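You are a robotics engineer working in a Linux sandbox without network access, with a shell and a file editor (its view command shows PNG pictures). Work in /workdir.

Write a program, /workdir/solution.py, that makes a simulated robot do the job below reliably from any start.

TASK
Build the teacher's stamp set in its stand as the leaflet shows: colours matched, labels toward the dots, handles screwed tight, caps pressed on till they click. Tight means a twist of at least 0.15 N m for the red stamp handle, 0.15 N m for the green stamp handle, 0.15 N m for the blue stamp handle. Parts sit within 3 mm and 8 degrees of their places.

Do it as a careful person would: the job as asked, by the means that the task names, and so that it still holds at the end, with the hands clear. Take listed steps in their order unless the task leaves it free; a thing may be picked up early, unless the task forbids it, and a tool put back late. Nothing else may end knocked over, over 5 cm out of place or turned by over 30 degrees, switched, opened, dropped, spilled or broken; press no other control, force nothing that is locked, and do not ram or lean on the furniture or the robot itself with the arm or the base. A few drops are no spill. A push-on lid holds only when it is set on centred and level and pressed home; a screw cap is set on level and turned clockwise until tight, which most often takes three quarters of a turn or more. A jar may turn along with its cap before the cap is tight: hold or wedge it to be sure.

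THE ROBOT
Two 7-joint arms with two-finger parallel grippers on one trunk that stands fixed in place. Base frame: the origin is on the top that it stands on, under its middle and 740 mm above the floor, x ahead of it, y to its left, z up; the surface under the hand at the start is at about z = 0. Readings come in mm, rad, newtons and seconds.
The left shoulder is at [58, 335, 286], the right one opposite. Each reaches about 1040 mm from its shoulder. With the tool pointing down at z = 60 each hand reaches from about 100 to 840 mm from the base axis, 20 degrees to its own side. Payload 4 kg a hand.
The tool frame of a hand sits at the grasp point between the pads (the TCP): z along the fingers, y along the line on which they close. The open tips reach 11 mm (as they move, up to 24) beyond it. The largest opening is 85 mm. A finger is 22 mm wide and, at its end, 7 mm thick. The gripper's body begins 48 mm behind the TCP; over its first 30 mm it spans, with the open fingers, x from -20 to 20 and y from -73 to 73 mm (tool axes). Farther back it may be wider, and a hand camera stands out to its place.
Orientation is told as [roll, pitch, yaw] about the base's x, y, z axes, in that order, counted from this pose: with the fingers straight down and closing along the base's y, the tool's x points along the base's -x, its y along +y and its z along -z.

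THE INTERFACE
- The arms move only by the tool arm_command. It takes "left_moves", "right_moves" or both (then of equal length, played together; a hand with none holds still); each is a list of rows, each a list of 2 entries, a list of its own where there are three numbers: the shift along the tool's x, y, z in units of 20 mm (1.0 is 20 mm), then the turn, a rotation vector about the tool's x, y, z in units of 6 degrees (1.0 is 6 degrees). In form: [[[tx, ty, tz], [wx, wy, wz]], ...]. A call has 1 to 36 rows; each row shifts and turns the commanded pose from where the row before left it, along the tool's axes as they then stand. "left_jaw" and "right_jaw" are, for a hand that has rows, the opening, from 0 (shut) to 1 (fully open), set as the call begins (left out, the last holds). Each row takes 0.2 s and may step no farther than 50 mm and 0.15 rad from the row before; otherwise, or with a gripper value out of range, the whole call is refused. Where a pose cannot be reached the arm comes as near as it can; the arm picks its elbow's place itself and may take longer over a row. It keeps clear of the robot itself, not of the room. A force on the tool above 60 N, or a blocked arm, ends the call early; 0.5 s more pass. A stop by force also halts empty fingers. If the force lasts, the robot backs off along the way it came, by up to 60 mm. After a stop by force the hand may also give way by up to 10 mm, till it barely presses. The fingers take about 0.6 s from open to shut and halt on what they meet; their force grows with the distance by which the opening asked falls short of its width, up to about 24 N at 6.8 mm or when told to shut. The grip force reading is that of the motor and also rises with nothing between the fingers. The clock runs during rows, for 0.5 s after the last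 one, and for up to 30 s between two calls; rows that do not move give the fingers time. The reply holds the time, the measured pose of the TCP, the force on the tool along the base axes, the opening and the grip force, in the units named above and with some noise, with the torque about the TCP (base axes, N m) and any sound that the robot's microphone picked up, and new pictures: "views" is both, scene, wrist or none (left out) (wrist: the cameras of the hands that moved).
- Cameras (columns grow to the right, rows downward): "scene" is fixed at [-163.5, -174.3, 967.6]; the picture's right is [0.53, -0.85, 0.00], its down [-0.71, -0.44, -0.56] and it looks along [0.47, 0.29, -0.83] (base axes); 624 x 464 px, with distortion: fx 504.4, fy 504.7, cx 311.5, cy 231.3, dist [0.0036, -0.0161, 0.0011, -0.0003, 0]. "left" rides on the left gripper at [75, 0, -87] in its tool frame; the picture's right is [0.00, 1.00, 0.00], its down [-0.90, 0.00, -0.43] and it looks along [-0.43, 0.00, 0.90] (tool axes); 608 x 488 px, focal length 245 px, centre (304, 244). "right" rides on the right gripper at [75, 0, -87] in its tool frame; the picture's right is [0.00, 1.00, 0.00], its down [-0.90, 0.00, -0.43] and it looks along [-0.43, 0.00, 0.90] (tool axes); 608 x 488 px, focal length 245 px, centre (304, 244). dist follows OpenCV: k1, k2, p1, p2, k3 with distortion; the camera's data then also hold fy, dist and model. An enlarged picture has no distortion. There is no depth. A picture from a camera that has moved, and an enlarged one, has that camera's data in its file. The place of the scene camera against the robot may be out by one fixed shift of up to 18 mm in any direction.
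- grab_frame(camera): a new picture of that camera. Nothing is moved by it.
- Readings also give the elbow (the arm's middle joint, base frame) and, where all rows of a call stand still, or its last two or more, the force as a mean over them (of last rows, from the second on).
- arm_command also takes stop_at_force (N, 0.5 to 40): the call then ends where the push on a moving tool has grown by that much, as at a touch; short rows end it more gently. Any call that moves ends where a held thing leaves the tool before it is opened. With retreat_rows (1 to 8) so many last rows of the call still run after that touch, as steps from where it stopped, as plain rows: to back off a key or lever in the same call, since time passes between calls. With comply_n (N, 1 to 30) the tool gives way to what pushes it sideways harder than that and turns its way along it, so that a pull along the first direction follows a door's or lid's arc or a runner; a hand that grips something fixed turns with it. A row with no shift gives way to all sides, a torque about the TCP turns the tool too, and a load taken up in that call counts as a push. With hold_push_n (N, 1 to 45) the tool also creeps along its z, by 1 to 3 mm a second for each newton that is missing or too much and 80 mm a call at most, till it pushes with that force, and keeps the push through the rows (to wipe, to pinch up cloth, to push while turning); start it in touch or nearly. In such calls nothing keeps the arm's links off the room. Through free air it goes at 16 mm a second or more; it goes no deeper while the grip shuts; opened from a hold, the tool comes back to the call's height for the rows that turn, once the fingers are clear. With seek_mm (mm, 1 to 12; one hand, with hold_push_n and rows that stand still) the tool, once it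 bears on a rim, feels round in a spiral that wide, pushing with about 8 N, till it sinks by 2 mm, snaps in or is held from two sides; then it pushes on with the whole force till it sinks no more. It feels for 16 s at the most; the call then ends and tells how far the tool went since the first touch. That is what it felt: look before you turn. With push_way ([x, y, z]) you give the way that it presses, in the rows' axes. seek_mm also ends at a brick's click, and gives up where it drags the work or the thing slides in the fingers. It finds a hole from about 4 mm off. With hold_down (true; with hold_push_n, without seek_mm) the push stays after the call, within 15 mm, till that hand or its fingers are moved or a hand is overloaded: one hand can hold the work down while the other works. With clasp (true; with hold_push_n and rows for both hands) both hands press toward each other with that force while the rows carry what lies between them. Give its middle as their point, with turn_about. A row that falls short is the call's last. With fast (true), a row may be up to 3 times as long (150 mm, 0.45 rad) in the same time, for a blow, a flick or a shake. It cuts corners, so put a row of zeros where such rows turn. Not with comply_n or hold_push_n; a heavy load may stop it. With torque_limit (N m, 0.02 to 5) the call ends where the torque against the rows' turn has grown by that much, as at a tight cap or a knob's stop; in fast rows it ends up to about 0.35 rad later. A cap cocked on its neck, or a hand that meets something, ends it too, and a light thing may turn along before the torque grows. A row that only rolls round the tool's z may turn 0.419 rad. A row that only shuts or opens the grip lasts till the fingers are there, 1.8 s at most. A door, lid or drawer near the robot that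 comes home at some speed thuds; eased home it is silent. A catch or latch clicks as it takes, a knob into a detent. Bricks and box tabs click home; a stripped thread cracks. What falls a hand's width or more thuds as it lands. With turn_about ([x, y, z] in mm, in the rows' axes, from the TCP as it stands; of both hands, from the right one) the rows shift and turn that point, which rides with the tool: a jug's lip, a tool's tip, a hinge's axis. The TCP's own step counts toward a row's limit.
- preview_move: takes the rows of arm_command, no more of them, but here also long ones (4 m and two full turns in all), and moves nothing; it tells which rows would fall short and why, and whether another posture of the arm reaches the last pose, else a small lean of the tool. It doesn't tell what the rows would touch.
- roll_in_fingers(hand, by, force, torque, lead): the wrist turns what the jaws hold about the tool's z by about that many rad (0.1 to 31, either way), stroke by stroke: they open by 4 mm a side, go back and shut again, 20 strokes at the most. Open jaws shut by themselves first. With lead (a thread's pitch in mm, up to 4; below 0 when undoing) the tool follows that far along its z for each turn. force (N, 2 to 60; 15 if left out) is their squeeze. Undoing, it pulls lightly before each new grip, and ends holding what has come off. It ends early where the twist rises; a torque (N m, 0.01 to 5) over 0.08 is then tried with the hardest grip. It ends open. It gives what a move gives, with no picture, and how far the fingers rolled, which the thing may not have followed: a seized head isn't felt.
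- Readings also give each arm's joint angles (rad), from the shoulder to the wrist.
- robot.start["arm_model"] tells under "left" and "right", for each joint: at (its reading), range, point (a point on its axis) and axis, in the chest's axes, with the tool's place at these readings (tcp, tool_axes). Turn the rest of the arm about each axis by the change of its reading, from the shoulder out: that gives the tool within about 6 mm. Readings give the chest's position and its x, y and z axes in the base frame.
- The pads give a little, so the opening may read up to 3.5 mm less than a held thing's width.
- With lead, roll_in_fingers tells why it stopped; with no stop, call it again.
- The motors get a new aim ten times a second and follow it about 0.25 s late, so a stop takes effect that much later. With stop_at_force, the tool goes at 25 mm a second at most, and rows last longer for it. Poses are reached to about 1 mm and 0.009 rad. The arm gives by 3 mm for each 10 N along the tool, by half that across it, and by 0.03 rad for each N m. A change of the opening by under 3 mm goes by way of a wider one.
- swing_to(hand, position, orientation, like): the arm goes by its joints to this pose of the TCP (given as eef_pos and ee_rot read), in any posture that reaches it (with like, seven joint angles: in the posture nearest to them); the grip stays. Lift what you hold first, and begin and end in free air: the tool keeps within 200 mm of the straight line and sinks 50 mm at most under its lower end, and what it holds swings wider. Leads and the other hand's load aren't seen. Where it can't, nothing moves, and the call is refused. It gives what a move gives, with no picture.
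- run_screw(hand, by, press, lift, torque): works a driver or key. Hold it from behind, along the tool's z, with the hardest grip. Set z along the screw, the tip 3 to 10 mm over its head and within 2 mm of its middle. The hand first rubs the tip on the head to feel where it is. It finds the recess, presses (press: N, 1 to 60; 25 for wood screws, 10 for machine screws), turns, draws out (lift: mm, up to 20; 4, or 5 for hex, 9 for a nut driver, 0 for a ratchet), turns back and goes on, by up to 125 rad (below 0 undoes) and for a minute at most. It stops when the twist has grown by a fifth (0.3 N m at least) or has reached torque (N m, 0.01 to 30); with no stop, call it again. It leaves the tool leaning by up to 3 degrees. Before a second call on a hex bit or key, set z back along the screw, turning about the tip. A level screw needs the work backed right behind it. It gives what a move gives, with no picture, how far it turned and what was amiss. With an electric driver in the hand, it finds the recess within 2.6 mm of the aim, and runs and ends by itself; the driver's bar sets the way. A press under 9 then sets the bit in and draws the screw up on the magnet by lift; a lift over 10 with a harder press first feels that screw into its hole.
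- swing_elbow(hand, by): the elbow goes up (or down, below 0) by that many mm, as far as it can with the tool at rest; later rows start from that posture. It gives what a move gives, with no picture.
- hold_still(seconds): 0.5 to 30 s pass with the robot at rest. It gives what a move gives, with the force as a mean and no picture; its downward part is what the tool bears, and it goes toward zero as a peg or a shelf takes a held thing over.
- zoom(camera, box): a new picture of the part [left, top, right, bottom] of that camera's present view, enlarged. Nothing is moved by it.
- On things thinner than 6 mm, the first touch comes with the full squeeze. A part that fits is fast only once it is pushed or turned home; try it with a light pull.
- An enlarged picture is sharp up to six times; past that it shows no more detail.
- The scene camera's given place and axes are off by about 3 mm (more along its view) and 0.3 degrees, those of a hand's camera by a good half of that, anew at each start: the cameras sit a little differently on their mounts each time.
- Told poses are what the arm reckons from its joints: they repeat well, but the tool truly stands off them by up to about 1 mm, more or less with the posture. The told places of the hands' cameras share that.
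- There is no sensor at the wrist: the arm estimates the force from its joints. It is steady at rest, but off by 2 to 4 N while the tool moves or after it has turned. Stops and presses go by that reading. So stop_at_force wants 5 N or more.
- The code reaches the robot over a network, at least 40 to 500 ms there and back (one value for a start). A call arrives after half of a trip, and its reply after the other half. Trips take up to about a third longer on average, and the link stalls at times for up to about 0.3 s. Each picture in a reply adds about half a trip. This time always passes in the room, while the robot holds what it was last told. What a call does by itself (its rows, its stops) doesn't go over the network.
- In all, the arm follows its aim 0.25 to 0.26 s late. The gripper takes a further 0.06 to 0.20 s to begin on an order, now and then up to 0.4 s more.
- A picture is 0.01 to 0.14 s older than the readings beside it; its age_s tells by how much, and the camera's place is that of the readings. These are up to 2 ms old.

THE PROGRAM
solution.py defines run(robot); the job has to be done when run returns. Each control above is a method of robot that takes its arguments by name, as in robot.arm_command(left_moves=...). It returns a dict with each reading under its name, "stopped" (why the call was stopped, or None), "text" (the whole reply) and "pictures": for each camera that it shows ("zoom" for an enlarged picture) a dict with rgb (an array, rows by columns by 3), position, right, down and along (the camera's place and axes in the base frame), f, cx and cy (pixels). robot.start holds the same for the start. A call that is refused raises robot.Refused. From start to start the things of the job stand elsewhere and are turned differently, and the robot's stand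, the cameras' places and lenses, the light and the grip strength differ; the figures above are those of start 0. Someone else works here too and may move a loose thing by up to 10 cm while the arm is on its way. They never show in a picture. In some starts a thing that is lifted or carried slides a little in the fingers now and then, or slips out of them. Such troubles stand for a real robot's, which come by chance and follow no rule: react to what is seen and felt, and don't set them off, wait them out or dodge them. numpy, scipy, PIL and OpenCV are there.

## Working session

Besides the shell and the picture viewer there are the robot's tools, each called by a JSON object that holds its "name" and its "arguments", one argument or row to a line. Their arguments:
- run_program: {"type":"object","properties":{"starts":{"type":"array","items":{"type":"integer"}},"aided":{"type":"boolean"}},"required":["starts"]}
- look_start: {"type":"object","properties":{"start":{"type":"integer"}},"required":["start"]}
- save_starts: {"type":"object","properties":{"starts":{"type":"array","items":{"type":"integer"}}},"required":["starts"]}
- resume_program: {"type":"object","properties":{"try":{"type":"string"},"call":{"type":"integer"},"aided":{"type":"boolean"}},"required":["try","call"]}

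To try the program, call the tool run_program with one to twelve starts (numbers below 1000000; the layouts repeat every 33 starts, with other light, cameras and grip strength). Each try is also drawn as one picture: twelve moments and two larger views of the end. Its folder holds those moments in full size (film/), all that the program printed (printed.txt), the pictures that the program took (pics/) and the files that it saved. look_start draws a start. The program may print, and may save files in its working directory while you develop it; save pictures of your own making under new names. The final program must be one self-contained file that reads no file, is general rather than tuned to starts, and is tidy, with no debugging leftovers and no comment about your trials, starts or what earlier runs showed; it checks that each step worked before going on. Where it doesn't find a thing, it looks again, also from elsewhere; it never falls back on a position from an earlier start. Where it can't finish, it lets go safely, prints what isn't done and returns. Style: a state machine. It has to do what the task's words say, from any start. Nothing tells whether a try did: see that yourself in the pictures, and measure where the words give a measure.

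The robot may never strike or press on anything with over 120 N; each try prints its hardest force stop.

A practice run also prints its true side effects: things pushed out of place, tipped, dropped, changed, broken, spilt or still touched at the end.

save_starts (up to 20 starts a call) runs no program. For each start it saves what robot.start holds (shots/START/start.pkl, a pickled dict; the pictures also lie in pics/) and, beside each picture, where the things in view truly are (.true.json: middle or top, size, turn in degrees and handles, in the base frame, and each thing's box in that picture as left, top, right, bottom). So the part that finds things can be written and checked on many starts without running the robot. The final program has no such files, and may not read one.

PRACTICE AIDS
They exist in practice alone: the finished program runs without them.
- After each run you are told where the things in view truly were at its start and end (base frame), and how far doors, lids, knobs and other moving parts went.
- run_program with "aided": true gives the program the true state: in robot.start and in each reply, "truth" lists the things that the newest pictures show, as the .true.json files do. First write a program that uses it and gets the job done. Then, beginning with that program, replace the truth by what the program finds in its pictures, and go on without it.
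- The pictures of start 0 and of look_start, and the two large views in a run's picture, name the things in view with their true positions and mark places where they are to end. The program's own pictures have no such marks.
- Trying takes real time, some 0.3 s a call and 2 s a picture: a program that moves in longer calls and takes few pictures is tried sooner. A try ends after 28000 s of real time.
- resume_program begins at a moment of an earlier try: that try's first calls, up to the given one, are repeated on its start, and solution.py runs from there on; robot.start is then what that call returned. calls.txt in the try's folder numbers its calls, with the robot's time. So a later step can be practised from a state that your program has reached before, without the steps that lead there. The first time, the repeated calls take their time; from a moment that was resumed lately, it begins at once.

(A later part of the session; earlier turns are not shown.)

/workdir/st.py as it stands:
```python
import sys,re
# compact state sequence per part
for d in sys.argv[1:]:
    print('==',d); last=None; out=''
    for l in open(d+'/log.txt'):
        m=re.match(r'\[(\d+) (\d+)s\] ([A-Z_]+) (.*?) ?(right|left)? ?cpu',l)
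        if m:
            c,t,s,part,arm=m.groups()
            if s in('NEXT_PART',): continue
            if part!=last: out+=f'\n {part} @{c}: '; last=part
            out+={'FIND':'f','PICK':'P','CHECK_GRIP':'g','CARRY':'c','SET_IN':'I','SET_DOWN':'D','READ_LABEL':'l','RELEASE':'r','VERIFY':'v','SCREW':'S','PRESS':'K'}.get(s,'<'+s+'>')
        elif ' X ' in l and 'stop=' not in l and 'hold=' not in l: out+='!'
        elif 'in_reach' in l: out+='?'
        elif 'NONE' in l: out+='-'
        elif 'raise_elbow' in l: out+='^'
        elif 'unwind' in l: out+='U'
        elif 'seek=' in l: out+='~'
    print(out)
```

```bash
cd /workdir && cat src/80_job.py | tail -n +271; cat dev/log.py dev/rec.py
```

```text
            strains = [arm.strain(arm.joined(point + 30.0 * UP, np.zeros(3), 0.0)) for point in (hint.point, place)]
            return min(strains[0], 2.0) + 0.5 * min(strains[1], 2.0) + np.linalg.norm(hint.point - arm.shoulder) / 400.0

        poses = self.visit(hint.point, 0.25 if part.kind is HANDLE else 0.1, 1.5 * (hint.visits - 1), handiness, triangle)
        if poses is None:
            return self.find
        views = self.stereo(poses, hint.point, 100.0)
        sightings = [sighting for sighting in world.sightings(views, part.colour) if sighting.part == part]
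        best = max(sightings, key=lambda sighting: sighting.share, default=None)
        if best is None:
            hint.kind = None if hint.kind is part.kind else hint.kind
            world.add_hints(self.arm.look())
            return self.find
        if best.share < 0.7 and self.count("faint") % 3 < 2:
            return self.find
        best.hint.visits = 0
        self.lying = settled(views, part, best.pose, best.share)
        pixels, points = edge_points(views, 135.0)
        own = views[0].drawn([apply(self.lying, solid) for solid in part.kind.solids], 7)
        self.clutter = thinned(points[~own[pixels[:, 1], pixels[:, 0]] & (points[:, 2] > 2.5)], 3.0, 6)
        if self.count("pick") == MOST_ATTEMPTS:
            return self.finish
        return self.read_label if part.kind is MOUNT and tilt_of(self.lying) < 0.8 else self.pick

    def read_label(self):
        """Turns the mount's frame so that the label is on its -y side, as it must be in the stand's."""
        side = self.look_at_label(self.part, self.lying, 1.5 * self.tries[self.part, "unread label"])
        if not side:
            self.count("unread label")
            return self.find
        if side > 0:
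            self.lying = self.lying @ pose(rotation=yawed(np.pi))
        return self.pick

    def pick(self):
        """Takes the part up."""
        part, planner = self.part, self.planner
        failed = self.tries[part, "failed pick"]
        grasping = Grasping(planner, part, self.clutter)
        for _, grasp in itertools.islice(grasping.grasps(self.lying, self.arm, 0.8 * failed), 16):
            self.use(grasp.arm)
            T = self.lying @ grasp.frame
            high = planner.lifted(backed(T, BACK_OFF), hand_boxes(grasp.width))
            if self.travel(high, [backed(T, BACK_OFF), T]):
                break
        else:
            self.count("failed pick")
            return self.find
        arm, middle = self.arm, apply(self.lying, part.kind.middle)
        now, share = retrace(arm.look(middle, 50.0), part, self.lying)
        if share < 0.5:
            self.count("failed pick")
            return self.find
        T = shifted(T, (apply(now, part.kind.middle) - middle) * [1, 1, 0.5])
        arm.move([backed(T, BACK_OFF)], opening=grasp.width + grasp.slack, still=2)
        arm.move([T], stop_at_force=TOUCH)
        if gap(arm.pose, T)[0] < 3.5:
            arm.set_fingers(0.0)
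            if -4.5 < arm.opening - grasp.width < 2.5:
                self.world.take(part, middle)
                self.grip = inverse(grasp.frame)
                self.withdraw(14.0)
                return self.check_grip
            arm.set_fingers(grasp.width + grasp.slack)
        self.withdraw()
        self.count("failed pick")
        return self.find

    def check_grip(self):
        if self.lost():
            return self.find
        self.measure_grip()
        return self.carry if self.sits_straight() else self.set_down

    def set_down(self):
        """Puts the held part on the bare table, to take it again in a better way."""
        arm, part = self.arm, self.part
        for spot in self.planner.spots(arm, part, self.grip)[:24] + [self.lying]:
            T = spot @ inverse(self.grip)
            high = self.planner.lifted(T, hand_boxes(arm.opening, self.load()))
            arrived = self.travel(high, [T, backed(T, BACK_OFF)])
            if self.lost():
                return self.find
            if arrived:
                break
        else:
            return self.finish
        self.measure_grip()
        T = spot @ inverse(self.grip)
        arm.move([shifted(T, 30.0 * UP)])
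        self.lower(shifted(T, 6.0 * UP), 16.0)
        self.world.expect(part, apply(self.held(), part.kind.middle))
        self.let_go()
        return self.audit if self.tries.pop((part, "misfit"), 0) else self.find

    def audit(self):
        """Where a part would not go into its place, checks the loose part that it was to go on."""
        beneath = [part for part in self.world.placed if part.colour == self.part.colour]
        if not beneath or beneath[-1] in self.fastened:
            return self.find
        self.part = beneath[-1]
        self.world.placed.remove(self.part)
        return self.verify

    def carry(self):
        """Brings the part above its place, and measures the stand and the grip there."""
        arm, part, world, planner = self.arm, self.part, self.world, self.planner
        before = self.count("carry") % 5
        _, goal = planner.fitting(arm, part, inverse(self.grip), arm.opening)
        if goal is None or before == 4:
            return self.set_down
        T, local, stand = goal @ inverse(self.grip), inverse(world.stand) @ goal, world.stand
        boxes, hovers = hand_boxes(arm.opening, self.load()), [(-35.0, 75.0), (-50.0, 110.0), (0.0, 95.0), (25.0, 150.0)]
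        for aside, rise in hovers[before:] + hovers[:before]:
            hover = planner.lifted(shifted(T @ pose([aside, 0.0, 0.0]), rise * UP), boxes)
            clear = room(arm, hover, boxes, planner.surroundings(arm)) > 10.0
            arrived = clear and self.travel(hover, [shifted(T, rise * UP), T])
            if self.lost():
                return self.find
            if arrived:
                break
        else:
            return self.set_down
        if not self.track_stand(arm.look()) or gap(stand, world.stand)[0] > 10.0 or not self.measure_grip():
            return self.carry
        self.goal = world.stand @ local
        return self.set_in if self.sits_straight() else self.set_down

    def set_in(self):
        """Lowers the part into its place. On a rim it feels round; a cap would drag the stamp, so it is tried beside."""
        arm, kind = self.arm, self.part.kind
        T = shifted(self.goal @ inverse(self.grip), UP * (kind.entry + 6.0 - kind.seat))
        arm.heard = []
        arm.move([pose([*T[:2, 3], arm.aim[2, 3]], T[:3, :3])])

        def height():
            return self.held()[2, 3] - self.world.stand[2, 3]

        for offset in PECKS if kind is CAP else PECKS[:2]:
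            if self.lost():
                return self.find
            self.lower(shifted(T, offset), kind.entry + 12.0 - kind.rest)
            if kind.rest - 3.0 < height() < kind.entry + 3.0:
                arm.move(still=5, hold_push_n=6.0)
            if kind.rest + 2.5 < height() < kind.entry + 3.0 and kind is not CAP:
                arm.move(still=5, hold_push_n=9.0, seek_mm=3.0)
            if not kind.entry - 2.5 < height() < kind.entry + 3.0:
                break
            arm.move([shifted(arm.aim, 12.0 * UP)])
        if self.lost():
            return self.find
        if not kind.seat - 2.5 < height() < (kind.entry - 1.5 if kind is HANDLE else kind.rest + 2.5):
            self.count("misfit")
            self.withdraw(14.0)
            return self.carry
        return self.screw if kind is HANDLE else self.press if kind is CAP else self.release

    def screw(self):
        """Turns the handle down its stud until it is tight."""
        arm = self.arm
        foot = apply(arm.pose, self.grip[:3, 3] * [1, 0, 1])
        arm.set_fingers(arm.opening + 10.0)
        self.grip = None
        height = self.world.stand[2, 3] + HANDLE.rest + HANDLE.held_at(0.0, 0.0)[2, 3]
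        arm.move([arm.joined([*foot[:2], height], np.zeros(3), arm.present_twist())], still=1)
        rolled = 0.0
        for _ in range(4):
            rolled += arm.roll(24.0, force=20.0, torque=TIGHT, lead=1.0)
            if arm.stopped or rolled > 36.0:
                break
        if "twist" not in arm.stopped or rolled < LEAST_THREAD:
            return self.unscrew
        self.fastened.append(self.part)
        self.withdraw()
        return self.verify

    def unscrew(self):
        """Takes a handle that did not go tight off its stud again."""
        arm = self.arm
        arm.roll(-24.0, force=20.0, lead=-1.0)
        arm.set_fingers(0.0)
        self.grip = inverse(HANDLE.held_at(0.0, 0.0))
        self.count("misfit")
        self.withdraw(14.0)
        return self.check_grip

    def press(self):
        """Pushes the cap on until it clicks: between the fingers, and failing that with their tips."""
        arm = self.arm
        for push in (16.0, 22.0):
            if not arm.heard_click():
                arm.move(still=6, hold_push_n=push)
        top = apply(self.held(), CAP.points[:, 2].max() * UP)
        self.let_go()
        if not arm.heard_click():
            T = arm.joined([*top[:2], self.goal[2, 3] + 12.0 + tip_reach(0.0)], np.zeros(3), arm.present_twist())
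            arm.move([shifted(T, 30.0 * UP)], opening=0.0, still=4)
            self.lower(shifted(T, 8.0 * UP), 14.0)
            arm.move(still=8, hold_push_n=28.0)
            self.withdraw()
        if arm.heard_click():
            self.fastened.append(self.part)
        return self.verify

    def release(self):
        self.let_go()
        return self.verify

    def verify(self):
        """Checks in pictures that the part is in its place, and a mount's label toward its dot."""
        world, part = self.world, self.part
        world.placed.append(part)
        good = self.seen_in_place(part)
        if good and part.kind is MOUNT:
            sides = (self.look_at_label(part, part.place(world.stand), 1.5 * look) for look in range(3))
            good = next((side for side in sides if side), -1) < 0
        if not good and part not in self.fastened:
            world.placed.remove(part)
            world.expect(part, apply(part.place(world.stand), part.kind.middle))
        return self.next_part

    def inspect(self):
        """Looks once more at the top of each stamp."""
        for cap in (part for part in STEPS if part.kind is CAP):
            if cap not in self.fastened:
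                self.doubts.append(f"the {cap} did not click")
            if not self.seen_in_place(cap):
                self.doubts.append(f"the {cap.colour} stamp is not seen upright in its pocket")
        return self.finish

    def finish(self):
        """Sets down what is still held, and takes the hand clear."""
        if self.grip is not None:
            self.lower(self.arm.aim, 400.0)
            self.let_go()
        if self.arm:
            self.rest()
        return self.report

    def report(self):
        undone = [f"the {part} is not in its place" for part in STEPS if part not in self.world.placed] + self.doubts
        print("Not done: " + "; ".join(undone) + "." if undone else "The stamp set is built.")


def run(robot):
    Job(robot).run()


import traceback
TIME_CAP = 2300


def _f(T):
    return f"({T[0,3]:.1f},{T[1,3]:.1f},{T[2,3]:.1f} y{np.degrees(yaw_of(T)):.1f} t{np.degrees(tilt_of(T)):.1f})"


def _instrument(job, rec):
    g = globals(); out = open('log.txt', 'w', buffering=1); depth = [0]
    def now():
        for n, kw, r in rec.calls[::-1]:
            if 'clock' in r: return r['clock']
    job._now = now
    def L(*a): print(f"[{len(rec.calls)-1} {now():.0f}s]", *a, file=out)
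    def true(part):
        name = 'stamp stand' if part is None else 'small ink pad' if part.kind is PAD else f"{part.colour} picture cap" if part.kind is CAP else f"{part.colour} stamp {part.kind.name}"
        for n, kw, r in rec.calls[::-1][:3]:
            for t in r.get('truth') or []:
                if t['name'] == name: return t
    def mid(part, T): return apply(T, [0, 0, 15 if part is None else part.kind.points[:, 2].max() / 2])
    def tr(part, T):
        t = true(part)
        return '' if t is None else f"ERR {np.round(mid(part, T) - t['centre'], 1)} true y{t.get('yaw')} t{t.get('tilt')}"
    def wrap(owner, name, show, quiet=False):
        f = owner[name] if isinstance(owner, dict) else getattr(owner, name)
        def w(*a, **k):
            depth[0] += quiet
            try: r = f(*a, **k)
            finally: depth[0] -= quiet
            s = None if depth[0] else show(r, *a, **k)
            if s: L('  ', name, s)
            return r
        owner.__setitem__(name, w) if isinstance(owner, dict) else setattr(owner, name, w)
    def moved(v, part, A, B): return f"moved {np.round(v.tool[:3,:3].T @ (mid(part, B) - mid(part, A)), 1)} {np.degrees(gap(A, B)[1]):.1f}d"
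    wrap(g, 'identify', lambda r, *a, **k: f"{r[0]} {_f(r[1])} q {r[2]:.2f} {tr(r[0], r[1])}", True)
    wrap(g, 'settled', lambda r, v, part, *a: f"{_f(r)} {tr(part, r)}", True)
    wrap(g, 'retrace', lambda r, v, part, T: f"{_f(r[0])} {moved(v, part, T, r[0])} q {r[1]:.2f} {tr(part, r[0])}", True)
    wrap(g, 'trace_held', lambda r, v, part, T: f"{_f(r[0])} {moved(v, part, T, r[0])} q {r[1]:.2f} {tr(part, r[0])}", True)
    wrap(g, 'trace', lambda r, v, part, T, *a, **k: f"{part} {_f(r[0])} {moved(v[0], part, T, r[0])} q {r[1]:.2f} {tr(part, r[0])}")
    wrap(g, 'fit_stand', lambda r, *a, **k: f"{_f(r[0])} q {r[1]:.2f} {tr(None, r[0])}" + (f" n {len(a[0])} fix {np.round(k['camera'].fix[:3,3],2)} {np.round(np.degrees(turn_vector(k['camera'].fix[:3,:3])),2)}" if k.get('camera') else ''))
    wrap(g, 'label_side', lambda r, *a: f"{r}")
    wrap(World, 'add_station', lambda r, w, views: f"at {np.round(views[0].pose[:3,3])}")
    wrap(World, 'best_hint', lambda r, w, part: r and f"{np.round(r.point)} {np.round(r.areas)} {r.kind and r.kind.name} v{r.visits}")
    wrap(Arm, 'in_reach', lambda r, arm, path: '' if r else f"{arm.side} NO goal {np.round(path[-1][:3,3])} {rec.calls[-1][2]['text'][:260] if rec.calls[-1][0]=='preview_move' else 'refused'}")
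    wrap(Planner, 'route', lambda r, p, arm, goal, *a: '' if r else f"{arm.side} NONE to {np.round(goal[:3,3])} lean {np.round(arm.split(goal)[0],2)} twist {arm.split(goal)[1]:.2f}")
    def mv(r, arm, path=(), **k):
        rep = rec.calls[-1][2]
        if r and not any(x in k for x in ('stop_at_force', 'hold_push_n')) and k.get('opening') != 0.0 and 'heard' not in rep['text']: return ''
        foot = ''
        if job.grip is not None:
            foot = f"foot {np.round(job.held()[:3,3],1)} "
            if job.goal is not None and np.linalg.norm((job.held() - job.goal)[:2, 3]) < 20:
                d = job.held()[:3, 3] - job.goal[:3, 3]; foot = f"togoal {np.round(arm.pose[:3,:3].T @ (d * [1,1,0]), 1)[:2]} h {job.held()[2,3] - job.world.stand[2,3]:.1f} "
        tag = ' '.join(f"{a[:4]}={b}" for a, b in k.items() if a not in ('step', 'still') and b is not None)
        return (f"{arm.side[0]} {'' if r else 'X '}{tag} at {np.round(arm.pose[:3,3],1)} " + (f"off {np.round(arm.pose[:3,3]-path[-1][:3,3],1)} " if len(path) else '') +
                f"w {arm.opening} F {rep[arm.side+'_contact_force']} " + foot + f"{(arm.stopped or '').split('hand): ')[-1][:50]} {[l for l in rep['text'].splitlines() if 'heard' in l] or ''}")
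    wrap(Arm, 'move', mv)
    wrap(Arm, 'roll', lambda r, arm, *a, **k: f"{r} {arm.stopped} strokes {rec.calls[-1][2].get('strokes')} at {np.round(arm.pose[:3,3],1)}")
    def js(arm): return f"j {np.round(arm.joints,2)} elbow {np.round(arm.elbow)} want {np.round(arm.elbow_of(arm.pose))} {arm.stopped}"
    wrap(Arm, 'raise_elbow', lambda r, arm: f"{arm.side[0]} {rec.calls[-1][0]} {rec.calls[-1][1].get('by', 0):.0f} {js(arm)}")
    wrap(Arm, 'unwind', lambda r, arm: f"{arm.side[0]} {rec.calls[-1][0]} {js(arm)}")
    wrap(Planner, 'spots', lambda r, *a: f"{len(r)} " + ' '.join(_f(P) for P in r[:2]))
    gg = Grasping.grasps
    def grasps(s, P, active, whim, coarse=False):
        for c, g_ in gg(s, P, active, whim, coarse):
            if not coarse: L('   grasp', f"{c:.1f} {g_.arm.side} az {np.degrees(g_.azimuth):.0f} pitch {np.degrees(g_.pitch):.0f} w {g_.width:.0f} slack {g_.slack}")
            yield c, g_
    Grasping.grasps = grasps
    return L


def run(robot):
    rec = Rec(robot); job = Job(rec); L = _instrument(job, rec)
    state = job.survey
    try:
        while state:
            L(state.__name__.upper(), job.part or '', job.arm.side if job.arm else '', f"cpu {time.process_time():.0f} real {time.time()-rec.t0:.0f}")
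            state = HOOK(job, state) or state
            state = state()
            if job._now() > TIME_CAP and state and job.grip is None: state = job.finish; globals()['TIME_CAP'] = 1e9
        L('END', f"real {time.time()-rec.t0:.0f}")
    except Exception:
        L(traceback.format_exc()); print('CRASH', traceback.format_exc()[-300:])
    rec.dump()


def HOOK(job, state):
    return None


import pickle, sys, time


class Rec:
    """dev: records every call and reply"""
    def __init__(s, robot):
        s.r = robot; s.start = robot.start; s.Refused = robot.Refused; s.calls = []; s.t0 = time.time()
        s.calls.append(('start', {}, s.slim(robot.start)))
    def slim(s, rep):
        d = dict(rep); d['pictures'] = {k: {a: b for a, b in v.items() if a != 'rgb'} for k, v in rep.get('pictures', {}).items()}
        return d
    def __getattr__(s, name):
        f = getattr(s.r, name)
        def g(**kw):
            t = time.time(); rep = f(**kw)
            d = s.slim(rep); d['real'] = time.time() - t
            s.calls.append((name, kw, d)); return rep
        return g
    def dump(s):
        pickle.dump(s.calls, open('calls.pkl', 'wb'))
```

{"name": "run_program", "arguments": {
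  "starts": [26,2,3,5,6,9,13,16,22,30,31,24],
  "aided": true
}}

```text
start 26: the program ran to its end; ended at 1488 s after 763 calls; force stops 0; side effects: none; picture: runs/013_start26/film.png
truly, at the start (base frame, mm): stamp stand middle [415.0, 30.0, 15.0], turned 0.0 degrees; red stamp die middle [472.0, -106.0, 21.0], turned 179.0 degrees; red stamp mount middle [725.0, -119.0, 10.0], turned -61.0 degrees; green stamp die middle [726.0, 149.0, 25.0], turned -168.0 degrees; green stamp mount middle [695.0, 24.0, 14.0], turned -125.0 degrees; blue stamp die middle [561.0, -37.0, 21.0], turned 135.0 degrees; blue stamp mount middle [860.0, -104.0, 10.0], turned -62.0 degrees; small ink pad middle [68.0, 93.0, 15.0], turned 168.0 degrees; red stamp handle middle [430.0, -245.0, 26.0], turned 177.0 degrees; red picture cap middle [101.0, -39.0, 11.0], turned 142.0 degrees; green stamp handle middle [142.0, 281.0, 26.0], turned -86.0 degrees; green picture cap middle [207.0, -17.0, 14.0], turned -137.0 degrees; blue stamp handle middle [69.0, 31.0, 14.0], turned 111.0 degrees; blue picture cap middle [231.0, -79.0, 6.0], turned 123.0 degrees; stamp set leaflet middle [461.0, 294.0, 133.0], turned 0.0 degrees; handle board middle [193.0, 65.0, 10.0], turned 2.0 degrees
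truly, at the end (base frame, mm): stamp stand middle [410.0, 28.0, 15.0], turned 0.0 degrees; red stamp mount middle [368.0, 80.0, 43.0], turned 0.0 degrees; green stamp mount middle [452.0, 80.0, 43.0], turned 1.0 degrees; blue stamp mount middle [368.0, -4.0, 43.0], turned 1.0 degrees; small ink pad middle [453.0, -13.0, 33.0], turned 0.0 degrees; red stamp handle middle [369.0, 80.0, 79.0], turned -101.0 degrees; red picture cap middle [369.0, 80.0, 105.0], turned 173.0 degrees; green stamp handle middle [452.0, 80.0, 79.0], turned -138.0 degrees; green picture cap middle [452.0, 80.0, 105.0], turned -159.0 degrees; blue stamp handle middle [369.0, -4.0, 79.0], turned 39.0 degrees; blue picture cap middle [369.0, -4.0, 105.0], turned 140.0 degrees; stamp set leaflet middle [461.0, 294.0, 133.0], turned 0.0 degrees
truly, parts that move: copier power switch turns from 0 (shut) to 50 (open) degrees: 50 at the start, 50 to 50 on the way, 50 at the end
The stamp set is built.

start 2: the program ran to its end; ended at 2304 s after 1235 calls; force stops 1, the hardest at 63 N; side effects: none; picture: runs/013_start2/film.png
truly, at the start (base frame, mm): stamp stand middle [456.0, -5.0, 15.0], turned -90.0 degrees; red stamp die middle [662.0, -1.0, 25.0], turned -122.0 degrees; red stamp mount middle [737.0, 106.0, 14.0], turned -158.0 degrees; green stamp die middle [716.0, 240.0, 21.0], turned 35.0 degrees; green stamp mount middle [589.0, 113.0, 10.0], turned -149.0 degrees; blue stamp die middle [769.0, 43.0, 25.0], turned -88.0 degrees; blue stamp mount middle [649.0, -95.0, 10.0], turned 0.0 degrees; small ink pad middle [92.0, -58.0, 17.0], turned -134.0 degrees; red stamp handle middle [261.0, 23.0, 34.0], turned -105.0 degrees; red picture cap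 middle [133.0, 236.0, 6.0], turned 53.0 degrees; green stamp handle middle [318.0, -50.0, 16.0], turned -107.0 degrees; green picture cap middle [484.0, 154.0, 6.0], turned 76.0 degrees; blue stamp handle middle [164.0, 25.0, 34.0], turned -144.0 degrees; blue picture cap middle [40.0, 111.0, 6.0], turned -155.0 degrees; stamp set leaflet middle [437.0, 303.0, 133.0], turned 0.0 degrees; handle board middle [204.0, 31.0, 10.0], turned 1.0 degrees
truly, at the end (base frame, mm): stamp stand middle [457.0, -5.0, 15.0], turned -91.0 degrees; red stamp die middle [474.0, -160.0, 21.0], turned -90.0 degrees; red stamp mount middle [473.0, -160.0, 21.0], turned -90.0 degrees; green stamp mount middle [508.0, -48.0, 43.0], turned -91.0 degrees; blue stamp mount middle [427.0, 37.0, 43.0], turned -91.0 degrees; small ink pad middle [92.0, -58.0, 17.0], turned -134.0 degrees; red stamp handle middle [474.0, -160.0, 57.0], turned 148.0 degrees; red picture cap middle [474.0, -160.0, 83.0], turned 55.0 degrees; green stamp handle middle [508.0, -48.0, 79.0], turned -88.0 degrees; green picture cap middle [509.0, -48.0, 106.0], turned 60.0 degrees; blue stamp handle middle [427.0, 38.0, 79.0], turned -41.0 degrees; blue picture cap middle [427.0, 38.0, 105.0], turned -178.0 degrees; yellow gift box left lid wing middle [-20.0, 173.0, -188.0], turned to 0.0 degrees (shut 90.0, open 0.0); yellow gift box left back ear middle [-30.0, 79.0, -188.0], turned to 0.0 degrees (shut 90.0, open 0.0)
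truly, parts that move: copier power switch turns from 0 (shut) to 50 (open) degrees: 50 at the start, 50 to 50 on the way, 50 at the end; copier paper tray slides from 0 (shut) to 300 (open) mm: 0 at the start, 0 to 0 on the way, 0 at the end; yellow gift box left lid wing turns from 90 (shut) to 0 (open) degrees: 0 at the start, 0 to 0 on the way, 0 at the end; yellow gift box left back ear turns from 90 (shut) to 0 (open) degrees: 0 at the start, 0 to 0 on the way, 0 at the end
Not done: the red cap is not in its place; the ink pad is not in its place.

start 3: the program ran to its end; ended at 1555 s after 725 calls; force stops 0; side effects: none; picture: runs/013_start3/film.png
truly, at the start (base frame, mm): stamp stand middle [276.0, 207.0, 15.0], turned -91.0 degrees; red stamp die middle [155.0, -152.0, 21.0], turned 86.0 degrees; red stamp mount middle [485.0, -84.0, 10.0], turned 3.0 degrees; green stamp die middle [285.0, 64.0, 21.0], turned -81.0 degrees; green stamp mount middle [246.0, -118.0, 14.0], turned 37.0 degrees; blue stamp die middle [248.0, -49.0, 25.0], turned 46.0 degrees; blue stamp mount middle [341.0, 72.0, 10.0], turned 94.0 degrees; small ink pad middle [190.0, 536.0, 17.0], turned 127.0 degrees; red stamp handle middle [187.0, 368.0, 26.0], turned -140.0 degrees; red picture cap middle [88.0, 254.0, 6.0], turned 5.0 degrees; green stamp handle middle [421.0, 371.0, 14.0], turned -91.0 degrees; green picture cap middle [174.0, 451.0, 6.0], turned 99.0 degrees; blue stamp handle middle [264.0, 593.0, 26.0], turned -20.0 degrees; blue picture cap middle [357.0, 622.0, 6.0], turned -136.0 degrees; die tray middle [299.0, -72.0, 6.0], turned 1.0 degrees; handle board middle [300.0, 450.0, 10.0], turned -90.0 degrees
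truly, at the end (base frame, mm): stamp stand middle [278.0, 197.0, 15.0], turned -92.0 degrees; red stamp mount middle [331.0, 237.0, 43.0], turned -92.0 degrees; green stamp mount middle [329.0, 153.0, 43.0], turned -92.0 degrees; blue stamp mount middle [248.0, 241.0, 43.0], turned -91.0 degrees; small ink pad middle [237.0, 156.0, 33.0], turned -2.0 degrees; red stamp handle middle [331.0, 237.0, 79.0], turned 104.0 degrees; red picture cap middle [331.0, 237.0, 105.0], turned -91.0 degrees; green stamp handle middle [328.0, 152.0, 79.0], turned 28.0 degrees; green picture cap middle [328.0, 152.0, 105.0], turned 90.0 degrees; blue stamp handle middle [248.0, 240.0, 79.0], turned -24.0 degrees; blue picture cap middle [248.0, 240.0, 105.0], turned 90.0 degrees; blue printed t-shirt middle [365.0, -287.0, 37.0], its own corners (two of the hem, then the upper outer ends) [[285.0, -295.0, 6.0], [358.0, -278.0, 5.0], [411.0, -387.0, 5.0], [309.0, -217.0, 5.0]], the middle of its top edge [457.0, -311.0, 6.0], 20% lying open; shirt tub middle [370.0, -300.0, 45.0], turned -90.0 degrees; handle board middle [300.0, 450.0, 10.0], turned -90.0 degrees; stamp set leaflet middle [546.0, 231.0, 133.0], turned -89.0 degrees; copier power switch middle [808.0, 510.0, 185.0], turned to 50.0 degrees (shut 0.0, open 50.0)
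truly, parts that move: copier power switch turns from 0 (shut) to 50 (open) degrees: 50 at the start, 50 to 50 on the way, 50 at the end
The stamp set is built.

start 5: the program ran to its end; ended at 1134 s after 622 calls; force stops 0; side effects: none; picture: runs/013_start5/film.png
truly, at the start (base frame, mm): stamp stand middle [415.0, 7.0, 15.0], turned 1.0 degrees; red stamp die middle [770.0, 229.0, 21.0], turned -89.0 degrees; red stamp mount middle [581.0, -78.0, 10.0], turned -36.0 degrees; green stamp die middle [562.0, 42.0, 21.0], turned 111.0 degrees; green stamp mount middle [669.0, -149.0, 10.0], turned -70.0 degrees; blue stamp die middle [666.0, 18.0, 25.0], turned 27.0 degrees; blue stamp mount middle [548.0, 124.0, 10.0], turned -104.0 degrees; small ink pad middle [91.0, 232.0, 11.0], turned -22.0 degrees; red stamp handle middle [278.0, 51.0, 34.0], turned -23.0 degrees; red picture cap middle [221.0, 77.0, 14.0], turned 149.0 degrees; green stamp handle middle [264.0, -4.0, 34.0], turned -31.0 degrees; green picture cap middle [255.0, -116.0, 6.0], turned -123.0 degrees; blue stamp handle middle [87.0, -5.0, 16.0], turned 89.0 degrees; blue picture cap middle [189.0, -116.0, 6.0], turned -76.0 degrees; stamp set leaflet middle [469.0, 291.0, 133.0], turned 0.0 degrees; handle board middle [211.0, 38.0, 10.0], turned -1.0 degrees
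truly, at the end (base frame, mm): stamp stand middle [413.0, 6.0, 15.0], turned 2.0 degrees; red stamp mount middle [370.0, 56.0, 43.0], turned 2.0 degrees; green stamp mount middle [453.0, 58.0, 43.0], turned 3.0 degrees; blue stamp mount middle [371.0, -27.0, 43.0], turned 3.0 degrees; small ink pad middle [456.0, -33.0, 33.0], turned 2.0 degrees; red stamp handle middle [370.0, 57.0, 79.0], turned -73.0 degrees; red picture cap middle [370.0, 57.0, 105.0], turned -164.0 degrees; green stamp handle middle [454.0, 59.0, 79.0], turned -61.0 degrees; green picture cap middle [454.0, 59.0, 105.0], turned -85.0 degrees; blue stamp handle middle [372.0, -27.0, 79.0], turned 66.0 degrees; blue picture cap middle [372.0, -27.0, 105.0], turned -117.0 degrees; stamp set leaflet middle [469.0, 291.0, 133.0], turned 0.0 degrees
truly, parts that move: copier power switch turns from 0 (shut) to 50 (open) degrees: 50 at the start, 50 to 50 on the way, 50 at the end
The stamp set is built.

start 6: the program ran to its end; ended at 1852 s after 880 calls; force stops 0; side effects: none; picture: runs/013_start6/film.png
truly, at the start (base frame, mm): stamp stand middle [243.0, 245.0, 15.0], turned -86.0 degrees; red stamp die middle [187.0, 88.0, 21.0], turned -4.0 degrees; red stamp mount middle [482.0, -103.0, 10.0], turned -125.0 degrees; green stamp die middle [391.0, 132.0, 21.0], turned -76.0 degrees; green stamp mount middle [290.0, 102.0, 10.0], turned -1.0 degrees; blue stamp die middle [60.0, -136.0, 21.0], turned -98.0 degrees; blue stamp mount middle [93.0, -53.0, 10.0], turned 169.0 degrees; small ink pad middle [223.0, 626.0, 11.0], turned 65.0 degrees; red stamp handle middle [405.0, 190.0, 26.0], turned 172.0 degrees; red picture cap middle [189.0, 381.0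, 6.0], turned -106.0 degrees; green stamp handle middle [512.0, 471.0, 14.0], turned 112.0 degrees; blue stamp handle middle [216.0, 484.0, 34.0], turned -58.0 degrees; blue picture cap middle [431.0, 584.0, 6.0], turned 71.0 degrees; die tray middle [305.0, -65.0, 6.0], turned 0.0 degrees; stamp set leaflet middle [554.0, 219.0, 133.0], turned -90.0 degrees; handle board middle [300.0, 450.0, 10.0], turned -90.0 degrees
truly, at the end (base frame, mm): stamp stand middle [243.0, 245.0, 15.0], turned -86.0 degrees; red stamp mount middle [292.0, 289.0, 43.0], turned -86.0 degrees; green stamp mount middle [298.0, 207.0, 43.0], turned -85.0 degrees; blue stamp mount middle [209.0, 284.0, 43.0], turned -84.0 degrees; small ink pad middle [207.0, 201.0, 33.0], turned -176.0 degrees; red stamp handle middle [292.0, 290.0, 79.0], turned -156.0 degrees; red picture cap middle [292.0, 290.0, 105.0], turned 165.0 degrees; green stamp handle middle [298.0, 207.0, 79.0], turned -150.0 degrees; green picture cap middle [298.0, 207.0, 105.0], turned -140.0 degrees; blue stamp handle middle [209.0, 285.0, 79.0], turned -95.0 degrees; blue picture cap middle [209.0, 285.0, 105.0], turned -1.0 degrees; blue printed t-shirt middle [365.0, -287.0, 37.0], its own corners (two of the hem, then the upper outer ends) [[285.0, -295.0, 6.0], [358.0, -279.0, 5.0], [411.0, -387.0, 5.0], [309.0, -217.0, 5.0]], the middle of its top edge [457.0, -311.0, 6.0], 20% lying open; shirt tub middle [370.0, -300.0, 45.0], turned -90.0 degrees; handle board middle [300.0, 449.0, 10.0], turned -90.0 degrees; stamp set leaflet middle [554.0, 219.0, 133.0], turned -90.0 degrees; copier power switch middle [808.0, 510.0, 185.0], turned to 50.0 degrees (shut 0.0, open 50.0)
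truly, parts that move: copier power switch turns from 0 (shut) to 50 (open) degrees: 50 at the start, 50 to 50 on the way, 50 at the end
The stamp set is built.

start 9: the program ran to its end; ended at 1183 s after 567 calls; force stops 0; side effects: none; picture: runs/013_start9/film.png
truly, at the start (base frame, mm): stamp stand middle [415.0, 30.0, 15.0], turned 0.0 degrees; red stamp die middle [627.0, -171.0, 21.0], turned 71.0 degrees; red stamp mount middle [715.0, 102.0, 14.0], turned 90.0 degrees; green stamp die middle [540.0, 68.0, 21.0], turned 179.0 degrees; green stamp mount middle [584.0, 157.0, 10.0], turned 8.0 degrees; blue stamp die middle [802.0, -182.0, 21.0], turned 39.0 degrees; blue stamp mount middle [672.0, -98.0, 10.0], turned 158.0 degrees; small ink pad middle [168.0, -119.0, 11.0], turned 147.0 degrees; red stamp handle middle [32.0, 166.0, 26.0], turned 143.0 degrees; red picture cap middle [203.0, 129.0, 14.0], turned 70.0 degrees; green stamp handle middle [240.0, -113.0, 26.0], turned 82.0 degrees; green picture cap middle [553.0, -33.0, 6.0], turned 179.0 degrees; blue stamp handle middle [28.0, 84.0, 26.0], turned -148.0 degrees; blue picture cap middle [329.0, 163.0, 6.0], turned -19.0 degrees; stamp set leaflet middle [472.0, 297.0, 133.0], turned 1.0 degrees; handle board middle [200.0, 50.0, 10.0], turned 0.0 degrees
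truly, at the end (base frame, mm): stamp stand middle [414.0, 28.0, 15.0], turned 0.0 degrees; red stamp mount middle [371.0, 81.0, 43.0], turned 0.0 degrees; green stamp mount middle [456.0, 82.0, 43.0], turned 0.0 degrees; blue stamp mount middle [373.0, -4.0, 43.0], turned 1.0 degrees; small ink pad middle [456.0, -12.0, 33.0], turned -90.0 degrees; red stamp handle middle [371.0, 81.0, 79.0], turned 44.0 degrees; red picture cap middle [371.0, 81.0, 105.0], turned 25.0 degrees; green stamp handle middle [456.0, 81.0, 79.0], turned 48.0 degrees; green picture cap middle [456.0, 81.0, 105.0], turned 87.0 degrees; blue stamp handle middle [373.0, -4.0, 79.0], turned 161.0 degrees; blue picture cap middle [373.0, -4.0, 105.0], turned 35.0 degrees; stamp set leaflet middle [472.0, 297.0, 133.0], turned 1.0 degrees
truly, parts that move: copier power switch turns from 0 (shut) to 50 (open) degrees: 50 at the start, 50 to 50 on the way, 50 at the end
The stamp set is built.

start 13: the program ran to its end; ended at 1285 s after 575 calls; force stops 0; side effects: none; picture: runs/013_start13/film.png
truly, at the start (base frame, mm): stamp stand middle [353.0, 149.0, 15.0], turned -179.0 degrees; red stamp die middle [113.0, -58.0, 21.0], turned 83.0 degrees; red stamp mount middle [564.0, -157.0, 10.0], turned 62.0 degrees; green stamp die middle [450.0, -89.0, 25.0], turned 167.0 degrees; green stamp mount middle [358.0, -151.0, 14.0], turned -73.0 degrees; blue stamp die middle [259.0, -119.0, 25.0], turned 86.0 degrees; blue stamp mount middle [179.0, -12.0, 10.0], turned 61.0 degrees; small ink pad middle [314.0, 571.0, 11.0], turned 157.0 degrees; red stamp handle middle [231.0, 108.0, 26.0], turned -58.0 degrees; red picture cap middle [193.0, 322.0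, 6.0], turned 44.0 degrees; green stamp handle middle [238.0, 240.0, 26.0], turned -84.0 degrees; green picture cap middle [323.0, 22.0, 6.0], turned -12.0 degrees; blue stamp handle middle [438.0, 264.0, 14.0], turned 180.0 degrees; blue picture cap middle [353.0, 331.0, 14.0], turned -3.0 degrees; die tray middle [355.0, -115.0, 6.0], turned 0.0 degrees; stamp set leaflet middle [595.0, 157.0, 133.0], turned -89.0 degrees
truly, at the end (base frame, mm): stamp stand middle [353.0, 148.0, 15.0], turned -180.0 degrees; red stamp mount middle [396.0, 96.0, 43.0], turned -179.0 degrees; green stamp mount middle [312.0, 96.0, 43.0], turned -179.0 degrees; blue stamp mount middle [396.0, 180.0, 43.0], turned -179.0 degrees; small ink pad middle [311.0, 189.0, 33.0], turned 180.0 degrees; red stamp handle middle [396.0, 96.0, 79.0], turned -44.0 degrees; red picture cap middle [396.0, 96.0, 105.0], turned 97.0 degrees; green stamp handle middle [312.0, 96.0, 79.0], turned -58.0 degrees; green picture cap middle [312.0, 96.0, 105.0], turned 57.0 degrees; blue stamp handle middle [396.0, 180.0, 79.0], turned -29.0 degrees; blue picture cap middle [396.0, 180.0, 105.0], turned 53.0 degrees; blue printed t-shirt middle [415.0, -337.0, 37.0], its own corners (two of the hem, then the upper outer ends) [[335.0, -345.0, 6.0], [408.0, -328.0, 5.0], [461.0, -437.0, 5.0], [359.0, -267.0, 5.0]], the middle of its top edge [507.0, -361.0, 6.0], 20% lying open; shirt tub middle [420.0, -350.0, 45.0], turned -90.0 degrees; handle board middle [353.0, 390.0, 10.0], turned -90.0 degrees; die tray middle [355.0, -115.0, 6.0], turned 0.0 degrees
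The stamp set is built.

start 16: the program ran to its end; ended at 1224 s after 670 calls; force stops 0; side effects: none; picture: runs/013_start16/film.png
truly, at the start (base frame, mm): stamp stand middle [426.0, 6.0, 15.0], turned 3.0 degrees; red stamp die middle [735.0, 260.0, 21.0], turned -21.0 degrees; red stamp mount middle [643.0, -93.0, 10.0], turned -2.0 degrees; green stamp die middle [728.0, 68.0, 25.0], turned 170.0 degrees; green stamp mount middle [735.0, 153.0, 14.0], turned 170.0 degrees; blue stamp die middle [812.0, -134.0, 21.0], turned 106.0 degrees; blue stamp mount middle [582.0, 86.0, 10.0], turned -66.0 degrees; small ink pad middle [221.0, -77.0, 11.0], turned 24.0 degrees; red stamp handle middle [119.0, -15.0, 34.0], turned -136.0 degrees; red picture cap middle [369.0, 134.0, 6.0], turned 160.0 degrees; green stamp handle middle [194.0, 23.0, 34.0], turned -47.0 degrees; green picture cap middle [121.0, 212.0, 6.0], turned -176.0 degrees; blue stamp handle middle [255.0, 171.0, 14.0], turned 150.0 degrees; blue picture cap middle [175.0, 106.0, 14.0], turned 77.0 degrees; stamp set leaflet middle [400.0, 291.0, 133.0], turned -3.0 degrees
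truly, at the end (base frame, mm): stamp stand middle [427.0, 5.0, 15.0], turned 3.0 degrees; red stamp die middle [381.0, 55.0, 43.0], turned -177.0 degrees; red stamp mount middle [381.0, 55.0, 43.0], turned 4.0 degrees; green stamp die middle [465.0, 60.0, 43.0], turned -176.0 degrees; green stamp mount middle [465.0, 60.0, 43.0], turned 4.0 degrees; blue stamp die middle [386.0, -29.0, 43.0], turned -177.0 degrees; blue stamp mount middle [386.0, -29.0, 43.0], turned 3.0 degrees; small ink pad middle [472.0, -33.0, 33.0], turned -87.0 degrees; red stamp handle middle [381.0, 55.0, 79.0], turned 86.0 degrees; red picture cap middle [381.0, 55.0, 105.0], turned 95.0 degrees; green stamp handle middle [465.0, 60.0, 79.0], turned 138.0 degrees; green picture cap middle [465.0, 60.0, 105.0], turned 50.0 degrees; blue stamp handle middle [386.0, -29.0, 79.0], turned -76.0 degrees; blue picture cap middle [386.0, -29.0, 105.0], turned 128.0 degrees; stamp set leaflet middle [400.0, 291.0, 133.0], turned -3.0 degrees
truly, parts that move: copier power switch turns from 0 (shut) to 50 (open) degrees: 50 at the start, 50 to 50 on the way, 50 at the end
The stamp set is built.

start 22: the program ran to its end; ended at 1497 s after 728 calls; force stops 0; side effects: none; picture: runs/013_start22/film.png
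truly, at the start (base frame, mm): stamp stand middle [174.0, -171.0, 15.0], turned -89.0 degrees; red stamp die middle [234.0, -462.0, 25.0], turned 104.0 degrees; red stamp mount middle [161.0, -379.0, 14.0], turned -90.0 degrees; green stamp die middle [321.0, -256.0, 21.0], turned -122.0 degrees; green stamp mount middle [161.0, -450.0, 14.0], turned -82.0 degrees; blue stamp die middle [457.0, -472.0, 21.0], turned -116.0 degrees; blue stamp mount middle [309.0, -145.0, 10.0], turned 178.0 degrees; small ink pad middle [354.0, 61.0, 17.0], turned 170.0 degrees; red stamp handle middle [333.0, 153.0, 34.0], turned 107.0 degrees; red picture cap middle [312.0, 254.0, 6.0], turned -115.0 degrees; green stamp handle middle [417.0, 165.0, 26.0], turned 57.0 degrees; green picture cap middle [159.0, 155.0, 14.0], turned 31.0 degrees; blue stamp handle middle [283.0, 12.0, 34.0], turned 143.0 degrees; blue picture cap middle [194.0, -42.0, 6.0], turned -139.0 degrees; copier power switch middle [758.0, 160.0, 185.0], turned to 50.0 degrees (shut 0.0, open 50.0); stamp set leaflet middle [490.0, -140.0, 133.0], turned -90.0 degrees
truly, at the end (base frame, mm): stamp stand middle [175.0, -171.0, 15.0], turned -89.0 degrees; red stamp mount middle [226.0, -129.0, 43.0], turned -88.0 degrees; green stamp mount middle [227.0, -213.0, 43.0], turned -88.0 degrees; blue stamp mount middle [142.0, -130.0, 43.0], turned -88.0 degrees; small ink pad middle [136.0, -214.0, 33.0], turned 1.0 degrees; red stamp handle middle [226.0, -129.0, 79.0], turned 40.0 degrees; red picture cap middle [226.0, -129.0, 105.0], turned 104.0 degrees; green stamp handle middle [227.0, -213.0, 79.0], turned -36.0 degrees; green picture cap middle [227.0, -213.0, 105.0], turned -13.0 degrees; blue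 stamp handle middle [142.0, -130.0, 79.0], turned 39.0 degrees; blue picture cap middle [142.0, -130.0, 105.0], turned -117.0 degrees; stamp set leaflet middle [490.0, -140.0, 133.0], turned -90.0 degrees; die tray middle [255.0, -415.0, 6.0], turned 0.0 degrees
truly, parts that move: copier power switch turns from 0 (shut) to 50 (open) degrees: 50 at the start, 50 to 50 on the way, 50 at the end
The stamp set is built.

start 30: the program ran to its end; ended at 1906 s after 988 calls; force stops 0; side effects: none; picture: runs/013_start30/film.png
truly, at the start (base frame, mm): stamp stand middle [330.0, 285.0, 15.0], turned -90.0 degrees; red stamp die middle [507.0, -91.0, 21.0], turned 11.0 degrees; red stamp mount middle [183.0, 63.0, 10.0], turned 37.0 degrees; green stamp die middle [387.0, 12.0, 25.0], turned -60.0 degrees; green stamp mount middle [377.0, 139.0, 10.0], turned -81.0 degrees; blue stamp die middle [244.0, 140.0, 21.0], turned 49.0 degrees; blue stamp mount middle [532.0, -27.0, 10.0], turned 71.0 degrees; small ink pad middle [239.0, 528.0, 16.0], turned 32.0 degrees; red stamp handle middle [308.0, 383.0, 28.0], turned 2.0 degrees; red picture cap middle [185.0, 452.0, 6.0], turned -77.0 degrees; green stamp handle middle [349.0, 667.0, 26.0], turned 98.0 degrees; green picture cap middle [420.0, 607.0, 11.0], turned -84.0 degrees; blue stamp handle middle [456.0, 403.0, 26.0], turned 76.0 degrees; blue picture cap middle [452.0, 300.0, 6.0], turned 98.0 degrees; die tray middle [355.0, -15.0, 6.0], turned 0.0 degrees; handle board middle [350.0, 500.0, 10.0], turned -90.0 degrees
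truly, at the end (base frame, mm): stamp stand middle [332.0, 280.0, 15.0], turned -90.0 degrees; red stamp mount middle [384.0, 323.0, 43.0], turned -89.0 degrees; green stamp mount middle [383.0, 239.0, 43.0], turned -89.0 degrees; blue stamp mount middle [300.0, 323.0, 43.0], turned -90.0 degrees; small ink pad middle [291.0, 239.0, 33.0], turned -90.0 degrees; red stamp handle middle [384.0, 322.0, 79.0], turned -17.0 degrees; red picture cap middle [384.0, 322.0, 105.0], turned 179.0 degrees; green stamp handle middle [383.0, 238.0, 79.0], turned -14.0 degrees; green picture cap middle [383.0, 238.0, 105.0], turned 63.0 degrees; blue stamp handle middle [300.0, 323.0, 79.0], turned -1.0 degrees; blue picture cap middle [300.0, 323.0, 105.0], turned 140.0 degrees; blue printed t-shirt middle [415.0, -237.0, 37.0], its own corners (two of the hem, then the upper outer ends) [[335.0, -245.0, 6.0], [408.0, -229.0, 5.0], [461.0, -337.0, 5.0], [359.0, -167.0, 5.0]], the middle of its top edge [507.0, -261.0, 6.0], 20% lying open; shirt tub middle [420.0, -250.0, 45.0], turned -90.0 degrees; handle board middle [350.0, 500.0, 10.0], turned -90.0 degrees
truly, parts that move: copier power switch turns from 0 (shut) to 50 (open) degrees: 50 at the start, 50 to 50 on the way, 50 at the end
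The stamp set is built.

start 31: the program ran to its end; ended at 1105 s after 582 calls; force stops 0; side effects: none; picture: runs/013_start31/film.png
truly, at the start (base frame, mm): stamp stand middle [330.0, 285.0, 15.0], turned -90.0 degrees; red stamp die middle [397.0, 26.0, 25.0], turned -171.0 degrees; red stamp mount middle [426.0, 148.0, 10.0], turned 146.0 degrees; green stamp die middle [198.0, 263.0, 21.0], turned 167.0 degrees; green stamp mount middle [296.0, 132.0, 10.0], turned 21.0 degrees; blue stamp die middle [415.0, -71.0, 25.0], turned -108.0 degrees; blue stamp mount middle [190.0, 59.0, 10.0], turned 158.0 degrees; small ink pad middle [339.0, 677.0, 11.0], turned -61.0 degrees; red stamp handle middle [447.0, 492.0, 20.0], turned -122.0 degrees; red picture cap middle [451.0, 364.0, 6.0], turned -110.0 degrees; green stamp handle middle [498.0, 619.0, 26.0], turned 127.0 degrees; green picture cap middle [351.0, 405.0, 14.0], turned -115.0 degrees; blue stamp handle middle [223.0, 439.0, 26.0], turned -127.0 degrees; blue picture cap middle [432.0, 672.0, 6.0], turned -45.0 degrees; die tray middle [355.0, -15.0, 6.0], turned 0.0 degrees; handle board middle [350.0, 500.0, 10.0], turned -90.0 degrees
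truly, at the end (base frame, mm): stamp stand middle [329.0, 284.0, 15.0], turned -90.0 degrees; red stamp mount middle [380.0, 327.0, 43.0], turned -90.0 degrees; green stamp mount middle [380.0, 243.0, 43.0], turned -89.0 degrees; blue stamp mount middle [297.0, 328.0, 43.0], turned -90.0 degrees; small ink pad middle [288.0, 243.0, 33.0], turned 179.0 degrees; red stamp handle middle [381.0, 326.0, 79.0], turned -34.0 degrees; red picture cap middle [381.0, 326.0, 105.0], turned -149.0 degrees; green stamp handle middle [380.0, 242.0, 79.0], turned 25.0 degrees; green picture cap middle [380.0, 242.0, 105.0], turned 133.0 degrees; blue stamp handle middle [297.0, 327.0, 79.0], turned 141.0 degrees; blue picture cap middle [297.0, 327.0, 105.0], turned -156.0 degrees; blue printed t-shirt middle [415.0, -237.0, 37.0], its own corners (two of the hem, then the upper outer ends) [[335.0, -245.0, 6.0], [408.0, -229.0, 5.0], [461.0, -337.0, 5.0], [359.0, -167.0, 5.0]], the middle of its top edge [507.0, -261.0, 6.0], 20% lying open; shirt tub middle [420.0, -250.0, 45.0], turned -90.0 degrees; handle board middle [350.0, 500.0, 10.0], turned -90.0 degrees
truly, parts that move: copier power switch turns from 0 (shut) to 50 (open) degrees: 50 at the start, 50 to 50 on the way, 50 at the end
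The stamp set is built.

start 24: the program ran to its end; ended at 1620 s after 704 calls; force stops 0; side effects: none; picture: runs/013_start24/film.png
truly, at the start (base frame, mm): stamp stand middle [516.0, 18.0, 15.0], turned -3.0 degrees; red stamp die middle [687.0, 49.0, 25.0], turned 123.0 degrees; red stamp mount middle [854.0, -103.0, 10.0], turned -67.0 degrees; green stamp die middle [702.0, -159.0, 21.0], turned 22.0 degrees; green stamp mount middle [751.0, -27.0, 14.0], turned 90.0 degrees; blue stamp die middle [675.0, -27.0, 25.0], turned 90.0 degrees; blue stamp mount middle [757.0, 75.0, 14.0], turned 106.0 degrees; small ink pad middle [272.0, 2.0, 19.0], turned -137.0 degrees; red stamp handle middle [98.0, -56.0, 26.0], turned 54.0 degrees; red picture cap middle [342.0, 89.0, 6.0], turned 58.0 degrees; green stamp handle middle [373.0, 11.0, 26.0], turned 57.0 degrees; green picture cap middle [482.0, -201.0, 6.0], turned -90.0 degrees; blue stamp handle middle [33.0, 149.0, 26.0], turned -179.0 degrees; blue picture cap middle [222.0, -120.0, 6.0], turned -171.0 degrees; stamp set leaflet middle [420.0, 295.0, 133.0], turned 0.0 degrees; die tray middle [715.0, 55.0, 6.0], turned 90.0 degrees
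truly, at the end (base frame, mm): stamp stand middle [515.0, 18.0, 15.0], turned -3.0 degrees; red stamp mount middle [477.0, 72.0, 43.0], turned -3.0 degrees; green stamp mount middle [560.0, 68.0, 43.0], turned -3.0 degrees; blue stamp mount middle [472.0, -12.0, 43.0], turned -3.0 degrees; small ink pad middle [554.0, -24.0, 33.0], turned 177.0 degrees; red stamp handle middle [476.0, 73.0, 79.0], turned 40.0 degrees; red picture cap middle [476.0, 73.0, 105.0], turned 98.0 degrees; green stamp handle middle [560.0, 68.0, 79.0], turned 77.0 degrees; green picture cap middle [560.0, 68.0, 105.0], turned 41.0 degrees; blue stamp handle middle [472.0, -12.0, 79.0], turned 33.0 degrees; blue picture cap middle [472.0, -12.0, 105.0], turned -61.0 degrees; stamp set leaflet middle [420.0, 295.0, 133.0], turned 0.0 degrees
truly, parts that move: copier power switch turns from 0 (shut) to 50 (open) degrees: 50 at the start, 50 to 50 on the way, 50 at the end
The stamp set is built.
```

```bash
cd /workdir && cp -r src src_v3 && python3 st.py runs/013_start2
```

```text
== runs/013_start2

  @0: <SURVEY>^<CALIBRATE>^^
 blue die @86: fPgDfPgcI~rv
 green die @144: fPgc!fPgcIrv
 red die @194: fPgcI~rv
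 blue mount @225: flPgcI~rv
 green mount @264: flPgcIrv
 red mount @302: fffffffff<SURVEY>UflPgcI~rv
 blue handle @456: fPgcISv
 green handle @489: fPgDfP^^gD^fPgcI~Sv
 red handle @580: fPgcI~Sv
 blue cap @614: fPgcIKv
 green cap @644: fPgcIK!v
 red cap @677: fP^gDfPgcIcIcccD!<AUDIT>fff^^f^^ff<SURVEY>fff^^^f^^^fff<SURVEY>Uf^^^f^^ff^^f^^^^^^^^^f???-???-???-???-???-???-???-?^^^^^^^^^ff^fffff^^^^^f??^^^f^^^fffff-^^^<FINISH>?-<REPORT>
```

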